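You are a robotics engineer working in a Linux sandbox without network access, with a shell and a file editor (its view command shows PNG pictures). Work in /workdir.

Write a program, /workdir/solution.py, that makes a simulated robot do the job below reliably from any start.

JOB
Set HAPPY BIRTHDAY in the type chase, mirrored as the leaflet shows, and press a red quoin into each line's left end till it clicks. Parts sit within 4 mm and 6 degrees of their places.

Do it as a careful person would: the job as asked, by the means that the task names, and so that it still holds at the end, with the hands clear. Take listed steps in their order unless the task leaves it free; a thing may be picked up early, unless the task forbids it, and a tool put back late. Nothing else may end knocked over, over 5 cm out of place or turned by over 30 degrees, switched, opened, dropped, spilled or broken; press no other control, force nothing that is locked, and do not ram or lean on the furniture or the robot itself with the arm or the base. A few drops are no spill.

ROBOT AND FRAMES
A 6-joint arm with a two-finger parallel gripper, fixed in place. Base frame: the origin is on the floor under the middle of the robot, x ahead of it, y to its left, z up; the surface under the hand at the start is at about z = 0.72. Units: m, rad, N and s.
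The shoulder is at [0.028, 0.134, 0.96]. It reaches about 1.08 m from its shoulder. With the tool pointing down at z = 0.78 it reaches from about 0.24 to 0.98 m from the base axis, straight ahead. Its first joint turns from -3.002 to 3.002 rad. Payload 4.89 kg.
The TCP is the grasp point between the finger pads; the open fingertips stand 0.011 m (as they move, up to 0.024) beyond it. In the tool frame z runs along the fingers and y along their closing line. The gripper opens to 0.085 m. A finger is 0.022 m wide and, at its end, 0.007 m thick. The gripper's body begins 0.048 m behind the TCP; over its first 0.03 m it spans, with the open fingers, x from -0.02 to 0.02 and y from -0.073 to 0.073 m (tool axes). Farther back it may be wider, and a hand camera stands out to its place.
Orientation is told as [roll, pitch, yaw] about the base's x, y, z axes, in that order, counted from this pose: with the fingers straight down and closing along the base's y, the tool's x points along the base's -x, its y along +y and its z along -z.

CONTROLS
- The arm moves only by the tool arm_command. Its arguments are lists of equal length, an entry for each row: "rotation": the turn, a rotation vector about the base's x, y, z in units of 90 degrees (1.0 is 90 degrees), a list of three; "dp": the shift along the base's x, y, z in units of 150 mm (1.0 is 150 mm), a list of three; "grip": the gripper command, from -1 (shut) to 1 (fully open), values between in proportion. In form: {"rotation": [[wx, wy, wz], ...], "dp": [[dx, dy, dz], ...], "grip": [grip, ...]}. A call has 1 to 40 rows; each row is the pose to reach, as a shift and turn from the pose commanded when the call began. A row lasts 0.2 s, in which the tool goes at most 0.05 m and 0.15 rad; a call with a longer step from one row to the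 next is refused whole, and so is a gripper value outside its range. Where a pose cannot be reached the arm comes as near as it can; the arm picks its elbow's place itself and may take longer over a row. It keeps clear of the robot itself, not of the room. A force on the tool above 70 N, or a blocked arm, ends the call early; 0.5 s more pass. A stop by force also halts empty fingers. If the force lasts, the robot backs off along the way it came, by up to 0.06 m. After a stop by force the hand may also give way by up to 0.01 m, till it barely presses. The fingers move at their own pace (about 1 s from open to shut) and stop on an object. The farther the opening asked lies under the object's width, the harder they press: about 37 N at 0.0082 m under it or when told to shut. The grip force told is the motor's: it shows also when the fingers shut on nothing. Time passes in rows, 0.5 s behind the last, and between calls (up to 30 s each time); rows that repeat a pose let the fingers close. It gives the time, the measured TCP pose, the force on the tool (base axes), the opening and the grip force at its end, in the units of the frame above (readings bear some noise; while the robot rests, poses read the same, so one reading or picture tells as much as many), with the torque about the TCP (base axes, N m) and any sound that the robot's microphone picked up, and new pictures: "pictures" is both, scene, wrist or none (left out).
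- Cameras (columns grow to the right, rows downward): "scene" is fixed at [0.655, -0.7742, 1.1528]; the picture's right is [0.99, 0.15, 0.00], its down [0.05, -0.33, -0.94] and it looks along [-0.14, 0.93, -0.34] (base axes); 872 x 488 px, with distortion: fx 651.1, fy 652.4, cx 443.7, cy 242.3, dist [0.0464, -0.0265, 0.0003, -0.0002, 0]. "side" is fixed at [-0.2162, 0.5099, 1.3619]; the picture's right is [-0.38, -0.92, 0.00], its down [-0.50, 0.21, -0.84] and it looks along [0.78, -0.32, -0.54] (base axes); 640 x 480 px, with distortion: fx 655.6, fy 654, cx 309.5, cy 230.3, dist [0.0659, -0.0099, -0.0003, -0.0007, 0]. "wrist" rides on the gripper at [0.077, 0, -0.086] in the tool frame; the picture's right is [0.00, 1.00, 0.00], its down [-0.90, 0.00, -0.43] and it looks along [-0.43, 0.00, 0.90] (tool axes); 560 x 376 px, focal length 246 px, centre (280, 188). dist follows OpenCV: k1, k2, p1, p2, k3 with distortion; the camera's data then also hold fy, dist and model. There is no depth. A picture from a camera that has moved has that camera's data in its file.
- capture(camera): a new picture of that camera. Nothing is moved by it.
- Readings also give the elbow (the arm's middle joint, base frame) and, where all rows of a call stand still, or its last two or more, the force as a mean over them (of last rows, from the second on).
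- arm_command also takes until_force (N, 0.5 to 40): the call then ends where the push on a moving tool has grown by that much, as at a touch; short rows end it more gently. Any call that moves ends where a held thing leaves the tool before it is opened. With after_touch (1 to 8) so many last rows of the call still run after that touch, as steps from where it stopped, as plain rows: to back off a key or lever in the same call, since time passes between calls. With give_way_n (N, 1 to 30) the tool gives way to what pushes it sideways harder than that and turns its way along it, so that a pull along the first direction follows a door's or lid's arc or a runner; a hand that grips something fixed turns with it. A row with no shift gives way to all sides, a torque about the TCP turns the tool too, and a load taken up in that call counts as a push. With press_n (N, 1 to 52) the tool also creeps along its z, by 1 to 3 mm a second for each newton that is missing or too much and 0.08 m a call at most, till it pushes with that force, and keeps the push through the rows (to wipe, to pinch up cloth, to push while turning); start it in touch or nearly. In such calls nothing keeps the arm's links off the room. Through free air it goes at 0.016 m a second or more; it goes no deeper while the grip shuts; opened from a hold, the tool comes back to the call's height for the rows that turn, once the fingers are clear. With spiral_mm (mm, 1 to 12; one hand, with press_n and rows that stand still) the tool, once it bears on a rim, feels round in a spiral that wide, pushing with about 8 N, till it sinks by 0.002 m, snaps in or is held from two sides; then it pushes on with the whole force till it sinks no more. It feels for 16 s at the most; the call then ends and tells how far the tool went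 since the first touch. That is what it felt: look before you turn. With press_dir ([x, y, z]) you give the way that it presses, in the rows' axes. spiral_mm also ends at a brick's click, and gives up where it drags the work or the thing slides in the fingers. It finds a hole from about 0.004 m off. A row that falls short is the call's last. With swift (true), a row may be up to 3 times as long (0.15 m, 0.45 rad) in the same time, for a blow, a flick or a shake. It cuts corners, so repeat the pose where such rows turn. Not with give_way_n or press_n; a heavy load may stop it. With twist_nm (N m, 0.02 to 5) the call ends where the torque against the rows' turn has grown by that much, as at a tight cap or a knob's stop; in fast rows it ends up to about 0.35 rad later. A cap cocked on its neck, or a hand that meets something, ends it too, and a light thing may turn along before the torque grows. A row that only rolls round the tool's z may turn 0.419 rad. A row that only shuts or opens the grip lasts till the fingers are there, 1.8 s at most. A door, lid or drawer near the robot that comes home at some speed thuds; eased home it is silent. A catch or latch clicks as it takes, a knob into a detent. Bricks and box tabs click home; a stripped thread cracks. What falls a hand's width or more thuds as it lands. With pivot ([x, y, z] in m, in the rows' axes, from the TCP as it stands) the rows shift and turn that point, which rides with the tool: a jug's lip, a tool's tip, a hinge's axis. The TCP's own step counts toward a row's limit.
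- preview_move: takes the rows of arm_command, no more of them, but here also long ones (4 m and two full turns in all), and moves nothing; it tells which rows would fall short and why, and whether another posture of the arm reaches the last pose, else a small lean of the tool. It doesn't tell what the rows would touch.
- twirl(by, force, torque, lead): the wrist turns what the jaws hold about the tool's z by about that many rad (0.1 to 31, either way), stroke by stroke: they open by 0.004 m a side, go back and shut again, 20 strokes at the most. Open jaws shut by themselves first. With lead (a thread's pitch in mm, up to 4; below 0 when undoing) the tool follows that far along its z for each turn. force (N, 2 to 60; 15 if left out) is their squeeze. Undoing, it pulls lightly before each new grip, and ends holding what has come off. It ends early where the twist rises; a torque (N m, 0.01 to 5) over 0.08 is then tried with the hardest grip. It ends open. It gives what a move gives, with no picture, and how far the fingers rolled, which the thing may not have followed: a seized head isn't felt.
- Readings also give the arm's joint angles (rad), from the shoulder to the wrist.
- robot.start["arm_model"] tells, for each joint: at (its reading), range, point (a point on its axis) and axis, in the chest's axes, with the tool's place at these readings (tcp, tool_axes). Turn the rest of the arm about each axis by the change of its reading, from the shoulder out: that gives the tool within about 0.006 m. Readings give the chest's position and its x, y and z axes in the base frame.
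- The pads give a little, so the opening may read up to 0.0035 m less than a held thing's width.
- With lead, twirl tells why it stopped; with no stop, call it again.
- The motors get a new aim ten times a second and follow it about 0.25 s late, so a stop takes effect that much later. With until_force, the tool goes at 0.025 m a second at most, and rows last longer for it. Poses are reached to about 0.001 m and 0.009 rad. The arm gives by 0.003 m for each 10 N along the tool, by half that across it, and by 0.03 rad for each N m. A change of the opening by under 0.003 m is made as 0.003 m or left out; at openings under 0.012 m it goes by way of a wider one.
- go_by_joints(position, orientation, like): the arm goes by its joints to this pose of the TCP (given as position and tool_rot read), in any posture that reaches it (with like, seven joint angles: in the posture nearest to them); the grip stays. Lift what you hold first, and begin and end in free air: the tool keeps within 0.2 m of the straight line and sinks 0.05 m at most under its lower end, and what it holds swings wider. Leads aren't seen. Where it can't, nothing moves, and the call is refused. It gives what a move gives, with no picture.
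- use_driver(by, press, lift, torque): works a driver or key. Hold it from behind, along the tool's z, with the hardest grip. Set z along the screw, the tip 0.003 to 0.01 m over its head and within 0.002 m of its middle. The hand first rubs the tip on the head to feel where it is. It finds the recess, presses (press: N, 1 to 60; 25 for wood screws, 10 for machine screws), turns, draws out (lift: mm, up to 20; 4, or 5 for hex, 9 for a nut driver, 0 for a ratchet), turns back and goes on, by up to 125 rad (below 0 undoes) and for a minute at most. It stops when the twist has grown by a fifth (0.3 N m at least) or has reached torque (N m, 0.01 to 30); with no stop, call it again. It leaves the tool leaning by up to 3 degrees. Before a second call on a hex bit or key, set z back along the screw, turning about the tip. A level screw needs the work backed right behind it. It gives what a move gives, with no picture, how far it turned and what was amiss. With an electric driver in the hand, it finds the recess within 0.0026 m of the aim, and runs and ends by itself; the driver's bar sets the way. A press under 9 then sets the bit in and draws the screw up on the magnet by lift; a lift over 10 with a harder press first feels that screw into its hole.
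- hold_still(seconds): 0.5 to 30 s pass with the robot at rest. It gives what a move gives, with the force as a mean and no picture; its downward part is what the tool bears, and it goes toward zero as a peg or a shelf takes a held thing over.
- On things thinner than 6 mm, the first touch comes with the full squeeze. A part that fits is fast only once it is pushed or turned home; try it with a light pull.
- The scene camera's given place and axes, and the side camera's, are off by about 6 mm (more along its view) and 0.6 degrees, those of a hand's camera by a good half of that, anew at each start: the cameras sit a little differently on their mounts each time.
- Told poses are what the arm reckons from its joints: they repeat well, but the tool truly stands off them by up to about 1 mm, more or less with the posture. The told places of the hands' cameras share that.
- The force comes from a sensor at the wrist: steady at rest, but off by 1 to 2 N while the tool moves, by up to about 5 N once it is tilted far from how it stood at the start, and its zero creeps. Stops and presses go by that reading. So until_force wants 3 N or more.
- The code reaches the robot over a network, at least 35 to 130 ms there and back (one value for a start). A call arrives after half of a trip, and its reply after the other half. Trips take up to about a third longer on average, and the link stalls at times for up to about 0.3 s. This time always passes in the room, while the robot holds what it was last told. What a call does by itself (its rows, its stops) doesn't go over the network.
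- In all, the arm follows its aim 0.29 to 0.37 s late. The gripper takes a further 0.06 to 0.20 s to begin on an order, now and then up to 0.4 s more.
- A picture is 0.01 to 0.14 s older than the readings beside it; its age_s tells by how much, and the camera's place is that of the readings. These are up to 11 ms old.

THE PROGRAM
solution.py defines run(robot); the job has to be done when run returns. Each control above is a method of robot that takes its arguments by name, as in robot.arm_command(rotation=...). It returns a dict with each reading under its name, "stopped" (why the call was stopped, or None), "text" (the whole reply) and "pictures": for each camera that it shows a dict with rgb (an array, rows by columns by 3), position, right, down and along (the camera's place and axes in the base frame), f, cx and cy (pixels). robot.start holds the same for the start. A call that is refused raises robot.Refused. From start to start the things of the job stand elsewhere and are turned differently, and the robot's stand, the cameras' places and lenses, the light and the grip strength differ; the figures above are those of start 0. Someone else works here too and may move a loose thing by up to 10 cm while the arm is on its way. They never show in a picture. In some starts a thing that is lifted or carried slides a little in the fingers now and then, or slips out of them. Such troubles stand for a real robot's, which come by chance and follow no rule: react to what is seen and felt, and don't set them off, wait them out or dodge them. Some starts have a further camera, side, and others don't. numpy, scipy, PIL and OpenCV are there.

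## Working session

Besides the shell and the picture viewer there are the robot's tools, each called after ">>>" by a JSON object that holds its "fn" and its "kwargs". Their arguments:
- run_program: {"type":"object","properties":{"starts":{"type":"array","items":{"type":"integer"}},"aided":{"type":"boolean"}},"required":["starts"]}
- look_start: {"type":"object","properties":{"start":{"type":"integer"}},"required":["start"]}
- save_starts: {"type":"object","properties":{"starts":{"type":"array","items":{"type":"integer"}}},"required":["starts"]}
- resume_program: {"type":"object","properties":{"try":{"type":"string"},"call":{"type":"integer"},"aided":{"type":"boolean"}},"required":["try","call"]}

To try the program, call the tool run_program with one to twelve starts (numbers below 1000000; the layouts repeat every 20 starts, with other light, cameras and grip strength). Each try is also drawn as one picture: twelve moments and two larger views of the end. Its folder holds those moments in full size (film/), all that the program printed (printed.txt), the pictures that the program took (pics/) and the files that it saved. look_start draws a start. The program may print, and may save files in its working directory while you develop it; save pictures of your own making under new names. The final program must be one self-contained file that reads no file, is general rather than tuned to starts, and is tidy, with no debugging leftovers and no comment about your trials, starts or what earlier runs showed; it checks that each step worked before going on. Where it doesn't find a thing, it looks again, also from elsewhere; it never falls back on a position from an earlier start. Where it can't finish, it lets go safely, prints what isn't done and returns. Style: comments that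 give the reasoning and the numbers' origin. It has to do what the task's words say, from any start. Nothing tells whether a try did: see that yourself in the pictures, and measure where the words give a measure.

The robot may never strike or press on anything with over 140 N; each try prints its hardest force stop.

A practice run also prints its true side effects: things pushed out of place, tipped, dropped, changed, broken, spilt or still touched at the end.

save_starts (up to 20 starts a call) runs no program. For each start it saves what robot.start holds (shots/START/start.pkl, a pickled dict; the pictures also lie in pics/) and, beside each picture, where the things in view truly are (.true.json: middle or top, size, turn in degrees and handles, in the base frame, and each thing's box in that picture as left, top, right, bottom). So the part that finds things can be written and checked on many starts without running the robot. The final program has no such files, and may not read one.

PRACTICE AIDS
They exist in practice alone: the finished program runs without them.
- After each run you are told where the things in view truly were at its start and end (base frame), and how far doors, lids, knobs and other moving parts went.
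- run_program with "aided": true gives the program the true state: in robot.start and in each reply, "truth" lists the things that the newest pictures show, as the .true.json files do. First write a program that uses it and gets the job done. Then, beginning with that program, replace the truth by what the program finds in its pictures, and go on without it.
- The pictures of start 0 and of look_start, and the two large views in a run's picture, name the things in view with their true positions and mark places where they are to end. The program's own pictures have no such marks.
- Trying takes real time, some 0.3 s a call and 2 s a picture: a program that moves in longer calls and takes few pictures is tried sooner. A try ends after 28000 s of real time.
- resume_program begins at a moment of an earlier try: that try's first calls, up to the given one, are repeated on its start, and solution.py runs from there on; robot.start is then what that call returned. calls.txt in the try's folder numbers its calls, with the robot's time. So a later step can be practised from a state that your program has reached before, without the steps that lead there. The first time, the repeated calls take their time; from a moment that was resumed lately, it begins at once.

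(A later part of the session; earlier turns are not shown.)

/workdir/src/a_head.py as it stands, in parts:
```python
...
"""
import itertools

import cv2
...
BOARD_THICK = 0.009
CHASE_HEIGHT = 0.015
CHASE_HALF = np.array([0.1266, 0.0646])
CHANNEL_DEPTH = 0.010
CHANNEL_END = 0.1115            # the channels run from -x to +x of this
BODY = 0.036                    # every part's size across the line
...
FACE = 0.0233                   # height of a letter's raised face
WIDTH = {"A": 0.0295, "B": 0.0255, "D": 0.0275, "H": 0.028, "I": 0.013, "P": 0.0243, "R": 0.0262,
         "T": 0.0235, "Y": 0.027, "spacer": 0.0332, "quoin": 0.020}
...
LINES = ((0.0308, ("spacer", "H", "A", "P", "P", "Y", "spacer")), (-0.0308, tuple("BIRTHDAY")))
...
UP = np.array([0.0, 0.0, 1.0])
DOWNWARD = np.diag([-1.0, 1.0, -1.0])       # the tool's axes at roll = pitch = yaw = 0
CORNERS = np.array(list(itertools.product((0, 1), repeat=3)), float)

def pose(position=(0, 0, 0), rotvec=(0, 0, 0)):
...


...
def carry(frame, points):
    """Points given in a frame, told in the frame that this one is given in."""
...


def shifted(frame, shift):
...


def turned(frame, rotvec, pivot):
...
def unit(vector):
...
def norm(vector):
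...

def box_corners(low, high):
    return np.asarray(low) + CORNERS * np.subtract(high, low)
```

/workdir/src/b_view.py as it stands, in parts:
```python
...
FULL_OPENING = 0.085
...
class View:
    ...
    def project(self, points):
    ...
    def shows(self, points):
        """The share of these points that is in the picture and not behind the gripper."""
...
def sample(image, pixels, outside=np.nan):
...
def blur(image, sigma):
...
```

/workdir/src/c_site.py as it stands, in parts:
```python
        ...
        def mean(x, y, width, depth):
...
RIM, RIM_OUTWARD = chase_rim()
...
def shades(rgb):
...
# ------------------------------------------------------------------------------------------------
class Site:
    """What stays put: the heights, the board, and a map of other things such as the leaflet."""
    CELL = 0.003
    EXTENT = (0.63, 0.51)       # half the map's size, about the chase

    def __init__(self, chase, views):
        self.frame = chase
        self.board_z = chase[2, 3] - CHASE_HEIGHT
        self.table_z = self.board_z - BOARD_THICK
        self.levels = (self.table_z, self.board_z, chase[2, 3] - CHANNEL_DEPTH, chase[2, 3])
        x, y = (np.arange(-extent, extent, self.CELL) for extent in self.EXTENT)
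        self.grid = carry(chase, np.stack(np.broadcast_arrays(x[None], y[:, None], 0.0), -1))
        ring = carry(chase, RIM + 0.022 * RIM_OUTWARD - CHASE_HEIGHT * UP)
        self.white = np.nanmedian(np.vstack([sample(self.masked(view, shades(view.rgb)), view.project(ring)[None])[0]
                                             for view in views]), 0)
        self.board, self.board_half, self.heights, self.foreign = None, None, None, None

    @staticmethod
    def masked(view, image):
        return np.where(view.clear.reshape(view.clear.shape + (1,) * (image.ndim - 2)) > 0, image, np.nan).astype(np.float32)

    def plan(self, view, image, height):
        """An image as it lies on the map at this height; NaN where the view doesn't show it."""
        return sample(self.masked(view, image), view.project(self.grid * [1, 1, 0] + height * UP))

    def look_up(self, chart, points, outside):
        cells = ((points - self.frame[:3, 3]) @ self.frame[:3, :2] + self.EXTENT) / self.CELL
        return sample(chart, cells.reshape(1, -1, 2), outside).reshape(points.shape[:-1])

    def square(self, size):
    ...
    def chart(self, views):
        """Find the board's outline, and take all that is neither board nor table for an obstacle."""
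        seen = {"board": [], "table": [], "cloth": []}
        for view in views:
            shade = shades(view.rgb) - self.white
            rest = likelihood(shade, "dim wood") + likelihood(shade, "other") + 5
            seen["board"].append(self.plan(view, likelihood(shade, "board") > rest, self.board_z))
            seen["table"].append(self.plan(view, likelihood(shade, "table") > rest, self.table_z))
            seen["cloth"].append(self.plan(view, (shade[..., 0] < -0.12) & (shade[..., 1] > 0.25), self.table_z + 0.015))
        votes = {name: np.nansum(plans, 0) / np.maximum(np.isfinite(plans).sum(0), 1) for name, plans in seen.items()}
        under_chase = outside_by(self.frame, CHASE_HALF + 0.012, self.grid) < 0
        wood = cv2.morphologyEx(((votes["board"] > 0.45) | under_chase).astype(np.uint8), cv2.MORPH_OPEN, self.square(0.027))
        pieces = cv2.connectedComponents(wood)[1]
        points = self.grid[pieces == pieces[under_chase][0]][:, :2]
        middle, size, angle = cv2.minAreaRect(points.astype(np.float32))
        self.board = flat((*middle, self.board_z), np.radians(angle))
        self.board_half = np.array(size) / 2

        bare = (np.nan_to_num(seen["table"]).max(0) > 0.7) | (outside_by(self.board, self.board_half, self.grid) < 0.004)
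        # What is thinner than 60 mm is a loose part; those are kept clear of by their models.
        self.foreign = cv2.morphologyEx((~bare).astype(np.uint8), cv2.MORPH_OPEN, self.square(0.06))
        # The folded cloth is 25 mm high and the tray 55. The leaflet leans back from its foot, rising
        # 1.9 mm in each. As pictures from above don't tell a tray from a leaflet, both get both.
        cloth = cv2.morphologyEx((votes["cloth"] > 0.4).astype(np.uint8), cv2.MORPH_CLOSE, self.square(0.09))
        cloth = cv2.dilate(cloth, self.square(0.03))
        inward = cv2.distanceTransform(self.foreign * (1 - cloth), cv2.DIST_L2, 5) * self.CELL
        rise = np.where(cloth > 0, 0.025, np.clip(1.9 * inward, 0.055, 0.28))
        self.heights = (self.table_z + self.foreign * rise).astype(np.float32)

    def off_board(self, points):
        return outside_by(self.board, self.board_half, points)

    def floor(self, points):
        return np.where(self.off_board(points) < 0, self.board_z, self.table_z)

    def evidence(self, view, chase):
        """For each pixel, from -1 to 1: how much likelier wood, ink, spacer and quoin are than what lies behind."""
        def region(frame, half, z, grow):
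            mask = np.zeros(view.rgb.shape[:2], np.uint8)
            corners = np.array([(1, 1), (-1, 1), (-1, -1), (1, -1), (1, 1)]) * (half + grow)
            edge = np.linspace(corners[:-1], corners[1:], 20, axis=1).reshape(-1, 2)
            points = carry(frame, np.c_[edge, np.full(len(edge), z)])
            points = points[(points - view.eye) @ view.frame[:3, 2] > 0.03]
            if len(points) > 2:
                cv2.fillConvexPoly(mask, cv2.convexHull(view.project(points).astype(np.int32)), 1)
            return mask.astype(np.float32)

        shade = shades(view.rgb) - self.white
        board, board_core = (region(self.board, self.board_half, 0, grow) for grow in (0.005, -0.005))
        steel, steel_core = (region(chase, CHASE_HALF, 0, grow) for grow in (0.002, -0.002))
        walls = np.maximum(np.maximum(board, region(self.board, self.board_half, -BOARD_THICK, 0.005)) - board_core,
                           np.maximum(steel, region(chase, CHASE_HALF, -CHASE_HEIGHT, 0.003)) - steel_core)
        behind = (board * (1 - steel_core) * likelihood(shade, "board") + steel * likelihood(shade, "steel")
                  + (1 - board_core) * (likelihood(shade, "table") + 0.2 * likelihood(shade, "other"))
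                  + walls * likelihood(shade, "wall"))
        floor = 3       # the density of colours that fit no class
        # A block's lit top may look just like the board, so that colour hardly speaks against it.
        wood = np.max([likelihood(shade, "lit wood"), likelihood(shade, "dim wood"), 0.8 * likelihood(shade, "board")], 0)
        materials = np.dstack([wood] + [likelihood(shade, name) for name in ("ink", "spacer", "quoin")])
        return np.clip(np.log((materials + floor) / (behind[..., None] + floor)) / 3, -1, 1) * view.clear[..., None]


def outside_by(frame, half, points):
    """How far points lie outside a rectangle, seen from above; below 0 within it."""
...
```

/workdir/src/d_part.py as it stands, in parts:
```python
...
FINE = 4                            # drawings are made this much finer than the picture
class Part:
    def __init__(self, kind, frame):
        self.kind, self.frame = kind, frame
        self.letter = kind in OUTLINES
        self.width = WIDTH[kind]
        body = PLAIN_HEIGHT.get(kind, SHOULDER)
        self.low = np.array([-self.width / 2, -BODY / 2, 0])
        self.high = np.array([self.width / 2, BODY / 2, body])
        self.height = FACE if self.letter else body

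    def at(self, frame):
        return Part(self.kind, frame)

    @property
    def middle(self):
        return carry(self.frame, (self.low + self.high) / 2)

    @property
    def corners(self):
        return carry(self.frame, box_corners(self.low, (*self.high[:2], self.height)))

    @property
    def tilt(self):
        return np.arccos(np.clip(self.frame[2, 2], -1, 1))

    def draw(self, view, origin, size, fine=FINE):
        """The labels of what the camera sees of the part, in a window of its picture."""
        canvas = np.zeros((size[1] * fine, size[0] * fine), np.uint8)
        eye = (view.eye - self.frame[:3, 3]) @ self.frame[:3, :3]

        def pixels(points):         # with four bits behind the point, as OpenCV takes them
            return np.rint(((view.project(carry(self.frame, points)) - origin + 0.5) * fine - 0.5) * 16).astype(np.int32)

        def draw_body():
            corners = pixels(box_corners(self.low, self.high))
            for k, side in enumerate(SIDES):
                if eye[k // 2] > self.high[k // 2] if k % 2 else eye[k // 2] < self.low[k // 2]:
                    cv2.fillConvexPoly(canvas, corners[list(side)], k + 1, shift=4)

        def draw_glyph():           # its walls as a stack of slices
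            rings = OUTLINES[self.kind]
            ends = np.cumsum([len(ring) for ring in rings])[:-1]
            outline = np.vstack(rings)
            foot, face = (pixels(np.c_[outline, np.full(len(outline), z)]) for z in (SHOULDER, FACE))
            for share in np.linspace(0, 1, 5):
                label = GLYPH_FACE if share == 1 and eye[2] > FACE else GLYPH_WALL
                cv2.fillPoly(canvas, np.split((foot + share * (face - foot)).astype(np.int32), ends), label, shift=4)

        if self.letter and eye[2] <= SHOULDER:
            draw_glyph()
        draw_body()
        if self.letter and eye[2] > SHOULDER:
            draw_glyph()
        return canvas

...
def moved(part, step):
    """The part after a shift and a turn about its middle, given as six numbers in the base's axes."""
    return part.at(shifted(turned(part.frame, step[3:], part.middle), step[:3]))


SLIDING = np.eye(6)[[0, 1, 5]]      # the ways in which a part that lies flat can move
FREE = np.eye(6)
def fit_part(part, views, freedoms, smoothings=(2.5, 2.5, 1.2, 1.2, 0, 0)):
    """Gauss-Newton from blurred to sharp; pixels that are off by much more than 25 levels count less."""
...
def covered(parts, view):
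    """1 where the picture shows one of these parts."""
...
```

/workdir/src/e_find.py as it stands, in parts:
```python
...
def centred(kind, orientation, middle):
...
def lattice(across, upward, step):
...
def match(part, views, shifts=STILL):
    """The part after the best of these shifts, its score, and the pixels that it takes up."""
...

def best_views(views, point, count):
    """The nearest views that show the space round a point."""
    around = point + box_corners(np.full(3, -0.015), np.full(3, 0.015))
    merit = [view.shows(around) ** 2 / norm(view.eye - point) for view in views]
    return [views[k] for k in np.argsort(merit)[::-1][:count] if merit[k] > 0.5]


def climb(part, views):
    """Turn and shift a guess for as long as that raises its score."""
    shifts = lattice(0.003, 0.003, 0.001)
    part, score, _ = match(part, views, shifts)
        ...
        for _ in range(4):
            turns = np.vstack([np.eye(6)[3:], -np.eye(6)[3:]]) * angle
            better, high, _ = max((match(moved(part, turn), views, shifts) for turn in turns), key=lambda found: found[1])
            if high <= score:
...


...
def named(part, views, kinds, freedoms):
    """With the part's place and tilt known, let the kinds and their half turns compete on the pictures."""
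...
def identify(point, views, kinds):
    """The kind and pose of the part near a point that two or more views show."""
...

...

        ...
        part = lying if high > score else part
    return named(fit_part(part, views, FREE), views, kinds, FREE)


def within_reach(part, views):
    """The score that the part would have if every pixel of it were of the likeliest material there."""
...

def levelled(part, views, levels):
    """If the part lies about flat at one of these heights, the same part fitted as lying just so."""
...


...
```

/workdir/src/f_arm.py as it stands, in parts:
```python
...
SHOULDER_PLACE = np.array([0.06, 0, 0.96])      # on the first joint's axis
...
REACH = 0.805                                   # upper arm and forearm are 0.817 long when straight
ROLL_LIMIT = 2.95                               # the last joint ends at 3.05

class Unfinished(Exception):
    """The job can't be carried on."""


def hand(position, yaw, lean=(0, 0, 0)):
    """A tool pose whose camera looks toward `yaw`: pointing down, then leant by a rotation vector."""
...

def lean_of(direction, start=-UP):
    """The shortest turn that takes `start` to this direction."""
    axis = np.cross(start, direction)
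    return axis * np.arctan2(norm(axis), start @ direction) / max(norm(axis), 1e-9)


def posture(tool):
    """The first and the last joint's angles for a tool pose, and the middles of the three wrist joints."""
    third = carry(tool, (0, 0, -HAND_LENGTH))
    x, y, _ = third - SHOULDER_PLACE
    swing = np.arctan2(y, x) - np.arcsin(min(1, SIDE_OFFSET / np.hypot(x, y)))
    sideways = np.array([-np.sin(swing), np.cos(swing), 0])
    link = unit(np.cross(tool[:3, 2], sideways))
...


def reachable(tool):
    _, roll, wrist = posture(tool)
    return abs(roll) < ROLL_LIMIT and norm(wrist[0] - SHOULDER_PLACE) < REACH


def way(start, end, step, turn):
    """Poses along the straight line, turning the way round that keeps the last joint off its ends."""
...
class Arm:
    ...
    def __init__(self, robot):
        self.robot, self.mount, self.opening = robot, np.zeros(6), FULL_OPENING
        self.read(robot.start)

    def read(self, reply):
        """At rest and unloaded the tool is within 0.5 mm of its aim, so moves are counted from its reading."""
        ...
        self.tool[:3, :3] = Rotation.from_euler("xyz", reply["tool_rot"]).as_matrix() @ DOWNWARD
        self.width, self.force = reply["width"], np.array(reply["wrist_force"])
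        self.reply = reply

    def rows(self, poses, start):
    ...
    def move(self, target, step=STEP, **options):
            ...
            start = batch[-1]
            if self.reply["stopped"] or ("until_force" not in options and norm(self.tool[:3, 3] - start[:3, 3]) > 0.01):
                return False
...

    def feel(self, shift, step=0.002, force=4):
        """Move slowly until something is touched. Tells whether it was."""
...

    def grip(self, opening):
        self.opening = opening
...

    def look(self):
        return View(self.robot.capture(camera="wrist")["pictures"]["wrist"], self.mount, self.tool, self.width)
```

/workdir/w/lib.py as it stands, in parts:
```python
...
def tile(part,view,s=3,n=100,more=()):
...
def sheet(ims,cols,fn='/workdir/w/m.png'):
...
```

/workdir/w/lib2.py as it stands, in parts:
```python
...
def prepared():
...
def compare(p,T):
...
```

View /workdir/w/m.png

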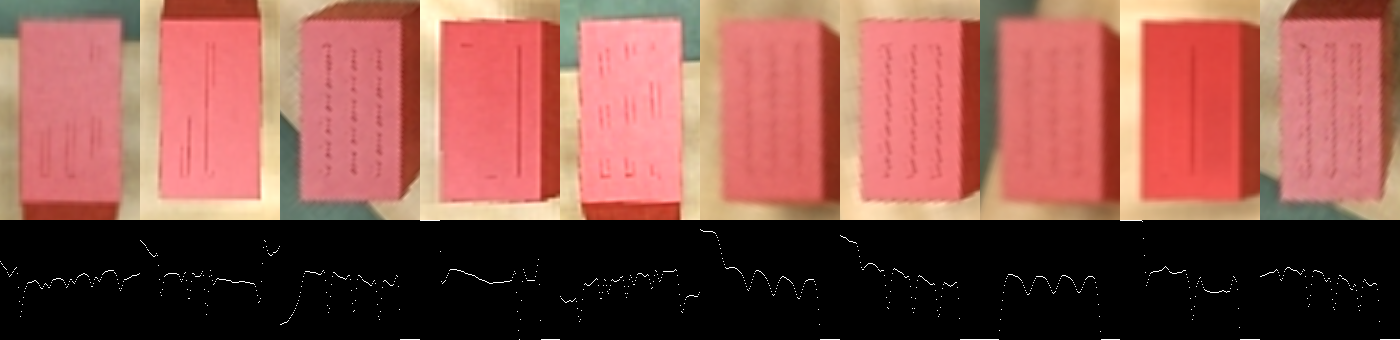

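```bash
cd /workdir && python - <<'E'
s=open('src/c_site.py').read()
a=s.index('class Site:'); b=s.index('    @staticmethod\n    def masked')
s=s[:a]+'''class Site:
    """What stays put: the chase, the board, and a map of other things such as the leaflet."""
    CELL = 0.003
    EXTENT = (0.63, 0.51)       # half the map's size, about the chase

    def __init__(self, chase, views):
        self.frame = self.chase = chase
        self.board_z = chase[2, 3] - CHASE_HEIGHT
        self.table_z = self.board_z - BOARD_THICK
        self.levels = (self.table_z, self.board_z, chase[2, 3] - CHANNEL_DEPTH, chase[2, 3])
        x, y = (np.arange(-extent, extent, self.CELL) for extent in self.EXTENT)
        self.grid = carry(chase, np.stack(np.broadcast_arrays(x[None], y[:, None], 0.0), -1))
        self.behind = np.broadcast_to(y[:, None], self.grid.shape[:2])
        ring = carry(chase, RIM + 0.022 * RIM_OUTWARD - CHASE_HEIGHT * UP)
        self.white = np.nanmedian(np.vstack([sample(self.masked(view, shades(view.rgb)), view.project(ring)[None])[0]
                                             for view in views]), 0)
        # Till the pictures tell better, the leaflet may stand anywhere from 0.15 m behind the chase's middle.
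        self.board, self.board_half = shifted(chase, -CHASE_HEIGHT * UP), np.array(self.EXTENT)
        self.raise_obstacles((self.behind > 0.15).astype(np.uint8), np.zeros(self.behind.shape, np.uint8))

'''+s[b:]
a=s.index('        self.foreign = cv2.morphologyEx((~bare)'); b=s.index('    def evidence')
s=s[:a]+'''        foreign = cv2.morphologyEx((~bare).astype(np.uint8), cv2.MORPH_OPEN, self.square(0.06))
        cloth = cv2.morphologyEx((votes["cloth"] > 0.4).astype(np.uint8), cv2.MORPH_CLOSE, self.square(0.09))
        self.raise_obstacles(foreign, cv2.dilate(cloth, self.square(0.03)))

    def raise_obstacles(self, foreign, cloth):
        """The folded cloth is 25 mm high and the tray 55. The leaflet leans back, rising 1.9 mm in each."""
        inward = cv2.distanceTransform(foreign * (1 - cloth) * (self.behind > 0.1), cv2.DIST_L2, 5) * self.CELL
        rise = np.where(cloth > 0, 0.025, np.clip(1.9 * inward, 0.055, 0.28))
        self.foreign, self.heights = foreign, (self.table_z + foreign * rise).astype(np.float32)

    def off_board(self, points):
        return outside_by(self.board, self.board_half, points)

    def floor(self, points):
        """The height of the table, the board or the chase under these points; their edges count 2 mm wider."""
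        x, y = np.abs((points - self.chase[:3, 3]) @ self.chase[:3, :2]).T
        in_channel = (x < CHANNEL_END - 0.002) & (np.abs(y - LINES[0][0]) < BODY / 2 - 0.002)
        return np.where(outside_by(self.chase, CHASE_HALF, points) < 0.002, self.chase[2, 3] - CHANNEL_DEPTH * in_channel,
                        np.where(self.off_board(points) < 0.002, self.board_z, self.table_z))

    def ground(self, points):
        return np.maximum(self.floor(points), self.look_up(self.heights, points, self.table_z))

'''+s[b:]
s=s.replace("def evidence(self, view, chase):","def evidence(self, view):").replace("region(chase, CHASE_HALF","region(self.chase, CHASE_HALF")
open('src/c_site.py','w').write(s)

s=open('src/d_part.py').read()
s=s.replace('''        self.height = FACE if self.letter else body
''','''        self.height = FACE if self.letter else body
        self.seen_closely = False
''')
s=s.replace('''    def draw(self, view, origin, size, fine=FINE):''','''    @property
    def upper_axis(self):
        """The one of its own six directions that points up most."""
        return AXES[(AXES @ self.frame[2, :3]).argmax()]

    @property
    def upright(self):
        return self.upper_axis[2] > 0.5

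    def draw(self, view, origin, size, fine=FINE):''')
open('src/d_part.py','w').write(s)

s=open('src/a_head.py').read()
s=s.replace('''CORNERS = np.array''','''AXES = np.vstack([np.eye(3), -np.eye(3)])
CORNERS = np.array''').replace("import itertools\n","import functools\nimport itertools\n")
s=s.replace('''def box_corners(low, high):''','''def lean_of(direction, start=-UP):
    """The shortest turn that takes `start` to this direction."""
    axis = np.cross(start, direction)
    return axis * np.arctan2(norm(axis), start @ direction) / max(norm(axis), 1e-9)


def box_points(low, high, spacing):
    steps = [np.linspace(a, b, int(np.ceil((b - a) / spacing)) + 1) for a, b in zip(low, high)]
    return np.stack(np.meshgrid(*steps), -1).reshape(-1, 3)


def box_corners(low, high):''')
open('src/a_head.py','w').write(s)

s=open('src/f_arm.py').read()
a=s.index('def lean_of'); b=s.index('def posture'); s=s[:a]+s[b:]
s=s.replace('''class Unfinished(Exception):
    """The job can't be carried on."""


''','')
s=s.replace('''def reachable(tool):
    _, roll, wrist = posture(tool)
    return abs(roll) < ROLL_LIMIT and norm(wrist[0] - SHOULDER_PLACE) < REACH
''','''def roll_of(tool):
    return posture(tool)[1]


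def stretch(tool):
    return norm(posture(tool)[2][0] - SHOULDER_PLACE)


def reachable(tool):
    return abs(roll_of(tool)) < ROLL_LIMIT and stretch(tool) < REACH


def leant(tool):
    """The pose, leant outward about the TCP by as little as brings it within reach."""
    axis = unit(np.cross(tool[:3, 3] - SHOULDER_PLACE, UP))
    for _ in range(15):
        if stretch(tool) >= REACH:
            tool = turned(tool, 0.04 * axis, tool[:3, 3])
    return tool
''')
s=s.replace('''    def feel(self''','''    def allows(self, stops):
        """Ask the robot whether it can pass through these poses without meeting itself."""
        poses = [row for start, end in zip([self.tool] + stops, stops) for row in way(start, end, 0.2, 0.8)]
        return "would fall short" not in self.robot.preview_move(**self.rows(poses, self.tool))

    def feel(self''')
s=s.replace('''    def grip(self, opening):''','''    def press(self, force):
        self.read(self.robot.arm_command(**self.rows([self.tool] * 15, self.tool), press_n=force))

    def grip(self, opening):''')
s=s.replace('''    def look(self):''','''    @property
    def holding(self):
        return self.width > self.opening + 0.004

    def look(self):''')
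s=s.replace('''        self.width, self.force = reply["width"], np.array(reply["wrist_force"])
        self.reply = reply
''','''        self.width, self.stopped = reply["width"], reply.get("stopped")
        self.heard += str(reply.get("heard", ""))
''').replace('''np.zeros(6), FULL_OPENING
''','''np.zeros(6), FULL_OPENING
        self.heard = ""
''').replace('self.reply["stopped"]','self.stopped')
open('src/f_arm.py','w').write(s)

s=open('src/e_find.py').read()
s=s.replace('''            turns = np.vstack([np.eye(6)[3:], -np.eye(6)[3:]]) * angle
            better, high, _ = max((match(moved(part, turn), views, shifts) for turn in turns), key=lambda found: found[1])''','''            better, high, _ = max((match(moved(part, np.r_[0, 0, 0, angle * axis]), views, shifts) for axis in AXES),
                                  key=lambda found: found[1])''')
s=s.replace("    return named(fit_part(part, views, FREE), views, kinds, FREE)","    return part")
a=s.index('def levelled')
s=s[:a]+'''def ribs(part, views):
    """The depth of a quoin's three ribs, 5.2 mm apart, in the shading of its top; NaN if that isn't seen."""
    across = np.linspace(-0.0078, 0.0078, 48, endpoint=False)
    points = carry(part.frame, np.stack(np.broadcast_arrays(across, np.linspace(-0.012, 0.012, 40)[:, None], part.height), -1))
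    depths = []
    for view in views:
        if unit(view.eye - part.middle) @ part.frame[:3, 2] > 0.4 and view.shows(points.reshape(-1, 3)) > 0.99:
            shading = np.log(sample(view.rgb.sum(-1), view.project(points)).mean(0) + 1)
            shading -= np.polyval(np.polyfit(across, shading, 2), across)
            depths.append(2 * abs(np.mean(shading * np.exp(2j * np.pi * across / 0.0052))))
    return max(depths, default=np.nan)


def right_way_up(part, views):
    """Of the poses in which a plain part looks alike, the one that it has; a spacer is the same both ways up."""
    if part.letter:
        return part
    turns = np.arange(0, 2 * np.pi, np.pi if part.kind == "spacer" else np.pi / 2)
    poses = sorted((centred(part.kind, part.frame @ pose(rotvec=(0, turn, 0)), part.middle) for turn in turns),
                   key=lambda guess: guess.tilt)
    if part.kind == "spacer" or norm(views[0].eye - part.middle) > 0.25:
        return poses[0]
    # Ribs shade a face by 2 to 6 %, grain by under 0.5 %. If no face in view has them, a hidden one does.
    return poses[np.nan_to_num([ribs(guess, views) for guess in poses], nan=0.009).argmax()]


def levelled(part, views, levels):
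    """If the part lies about flat at one of these heights, the same part fitted as lying just so."""
    lean = lean_of(UP, part.frame[:3, :3] @ part.upper_axis)
    level = moved(part, np.r_[0, 0, 0, lean])
    drop = min(np.array(levels) - level.corners[:, 2].min(), key=abs)
    if norm(lean) > 0.1 or abs(drop) > 0.004:
        return part
    return fit_part(level.at(shifted(level.frame, drop * UP)), views, SLIDING, (1.2, 0, 0))


def plausible(part, views):
    """Whether every view shows the part's colours there, and the part accounts for most of what is seen."""
    matches = np.array([match(part, [view])[1:] for view in views])
    return (matches[:, 0] > 0.08 * matches[:, 1]).all() and matches[:, 0].sum() > 0.55 * within_reach(part, views)


def detect(site, views, fixed, guesses, kinds, centre, radius):
    """The loose parts. Within the circle, guesses are tried on the views and new parts are sought."""
    def blank(parts):
        for view in views:
            view.evidence = view.evidence * (1 - covered(parts, view))[..., None]

    def settle(guess, near):
        part = named(fit_part(guess, near, FREE), near, kinds, FREE)
        part = right_way_up(levelled(part, near, site.levels), near)
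        part.seen_closely = norm(near[1].eye - part.middle) < 0.25
        # It has to rest on something: on the work top, or on the type in the chase.
        on_type = outside_by(site.chase, CHASE_HALF, part.middle) < 0
        gap = part.corners[:, 2].min() - site.floor(part.corners).max()
        return [part] if -0.02 < gap < 0.008 + FACE * on_type and plausible(part, near) else []

    for view in views:
        view.evidence = site.evidence(view)
    blank(fixed)
    found = []
    for guess in guesses:
        near = best_views(views, guess.middle)
        if len(near) < 2 or norm((guess.middle - centre)[:2]) > radius:
            found.append(guess)
        elif match(guess, near, lattice(0.004, 0, 0.002))[1] > 0:
            found += settle(guess, near)
    blank(found)

    height = site.board_z + 0.01
    wanted = ((norm((site.grid - centre)[..., :2]) < radius) & (cv2.erode(site.foreign, site.square(0.012)) == 0)
              & (norm((site.grid - SHOULDER_PLACE)[..., :2]) < 1.0))
    for _ in range(30):
        plans = [site.plan(view, np.maximum(view.evidence.max(-1), 0), height) for view in views]
        counts = np.isfinite(plans).sum(0)
        heap = blur((np.nansum(plans, 0) / np.maximum(counts, 2)).astype(np.float32), 0.008 / site.CELL) * wanted * (counts > 1)
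        if heap.max() < 0.15:       # a part heaps up 0.3 to 1
            break
        point = np.append(site.grid[np.unravel_index(heap.argmax(), heap.shape)][:2], height)
        near = best_views(views, point)
        new = settle(identify(point, near, kinds), near) if len(near) > 1 else []
        found += new
        blank(new)
        wanted &= norm((site.grid - point)[..., :2]) > 0.015
    return found
'''
s=s.replace('''def best_views(views, point, count):
    """The nearest views that show the space round a point."""''','''def best_views(views, point):
    """The three nearest views that show the space round a point."""''').replace("[::-1][:count] if merit[k] > 0.5]","[::-1][:3] if merit[k] > 0.5]")
open('src/e_find.py','w').write(s)
E
cat > w/t9.py <<'E'
import sys; sys.path.insert(0,'w')
from lib2 import *
ims=[]
for D in prepared():
    t=time.time(); S=D['S']; site=D['site']
    P=detect(site,S,[],[],list(WIDTH),D['chase'][:3,3],0.6)
    print(D['name'],len(P),'%.0fs'%(time.time()-t))
    for p in P:
        bad,txt=compare(p,D['truth'])
        if bad or (bad is None and p.kind!='quoin'):
            print('   ',txt); ims.append(tile(p,best_views(S,p.middle)[0],4,60))
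if ims: sheet(ims,7)
E
(python w/t9.py 103 116 7 9 110 > /tmp/a.txt 2>&1 & python w/t9.py 104 111 114 115 119 > /tmp/b.txt 2>&1; wait); cat /tmp/a.txt /tmp/b.txt
```

```text
7 17 22s
    R/T d[-2.2  1.7 -3. ] yaw 171.9 tilt 76/79
    P/P d[0.4 0.3 1.2] yaw -0.2 tilt 24/23
    I/I d[ 0.8 -0.4  0. ] yaw 3.0 tilt 6/0
    R/R d[-0.1  0.   1.1] yaw -0.6 tilt 20/20
9 17 20s
    spacer/spacer d[ 0.1  1.1 -0.6] yaw 2.4 tilt 21/22
    I/I d[0.4 1.2 0.5] yaw -3.8 tilt 90/90
    A/A d[-0.  -0.   0.4] yaw -0.2 tilt 25/25
    T/Y d[-3.4  0.6 -5.8] yaw -3.3 tilt 20/0
103 17 25s
110 17 24s
    T/T d[ 0.  -0.2  0.7] yaw -1.2 tilt 27/26
    I/I d[ 0.8 -0.9 -0. ] yaw 2.7 tilt 6/0
    R/R d[-0.5  0.3  0.9] yaw 0.6 tilt 16/17
116 17 26s
    spacer/spacer d[ 1.5  3.6 -3. ] yaw 0.3 tilt 21/22
    A/A d[0.8 0.1 0.2] yaw 0.2 tilt 13/16
    R/B d[-0.8 -0.1  0.1] yaw -136.8 tilt 90/90
    Y/Y d[-1.2 -0.8 -1. ] yaw -0.1 tilt 9/0
104 17 22s
    B/R d[ 0.6  0.1 -0.3] yaw 1.5 tilt 0/0
    I/I d[ 1.3  0.4 -0. ] yaw 0.5 tilt 6/0
111 17 21s
    Y/P d[ 1.   2.3 -1.6] yaw -36.6 tilt 83/90
114 17 23s
    R/R d[ 0.9 -1.1  0.2] yaw -0.2 tilt 20/21
115 17 22s
    T/T d[-0.3  0.9 -0.3] yaw -0.3 tilt 25/24
    B/B d[ 0.7  1.5 -0.5] yaw 51.2 tilt 96/90
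    R/R d[0.  0.8 0.2] yaw 0.9 tilt 27/28
119 17 22s
    spacer/spacer d[ 0.3 -0.2 -0.1] yaw 0.1 tilt 16/16
    P/P d[-0.1  0.   0.6] yaw 0.0 tilt 26/25
    A/A d[0.3 0.2 0.5] yaw 0.5 tilt 13/13
    B/B d[ 0.3 -0.7  0.5] yaw -0.8 tilt 21/24
    H/H d[ 0.7 -0.8  1.2] yaw 0.0 tilt 22/23
```

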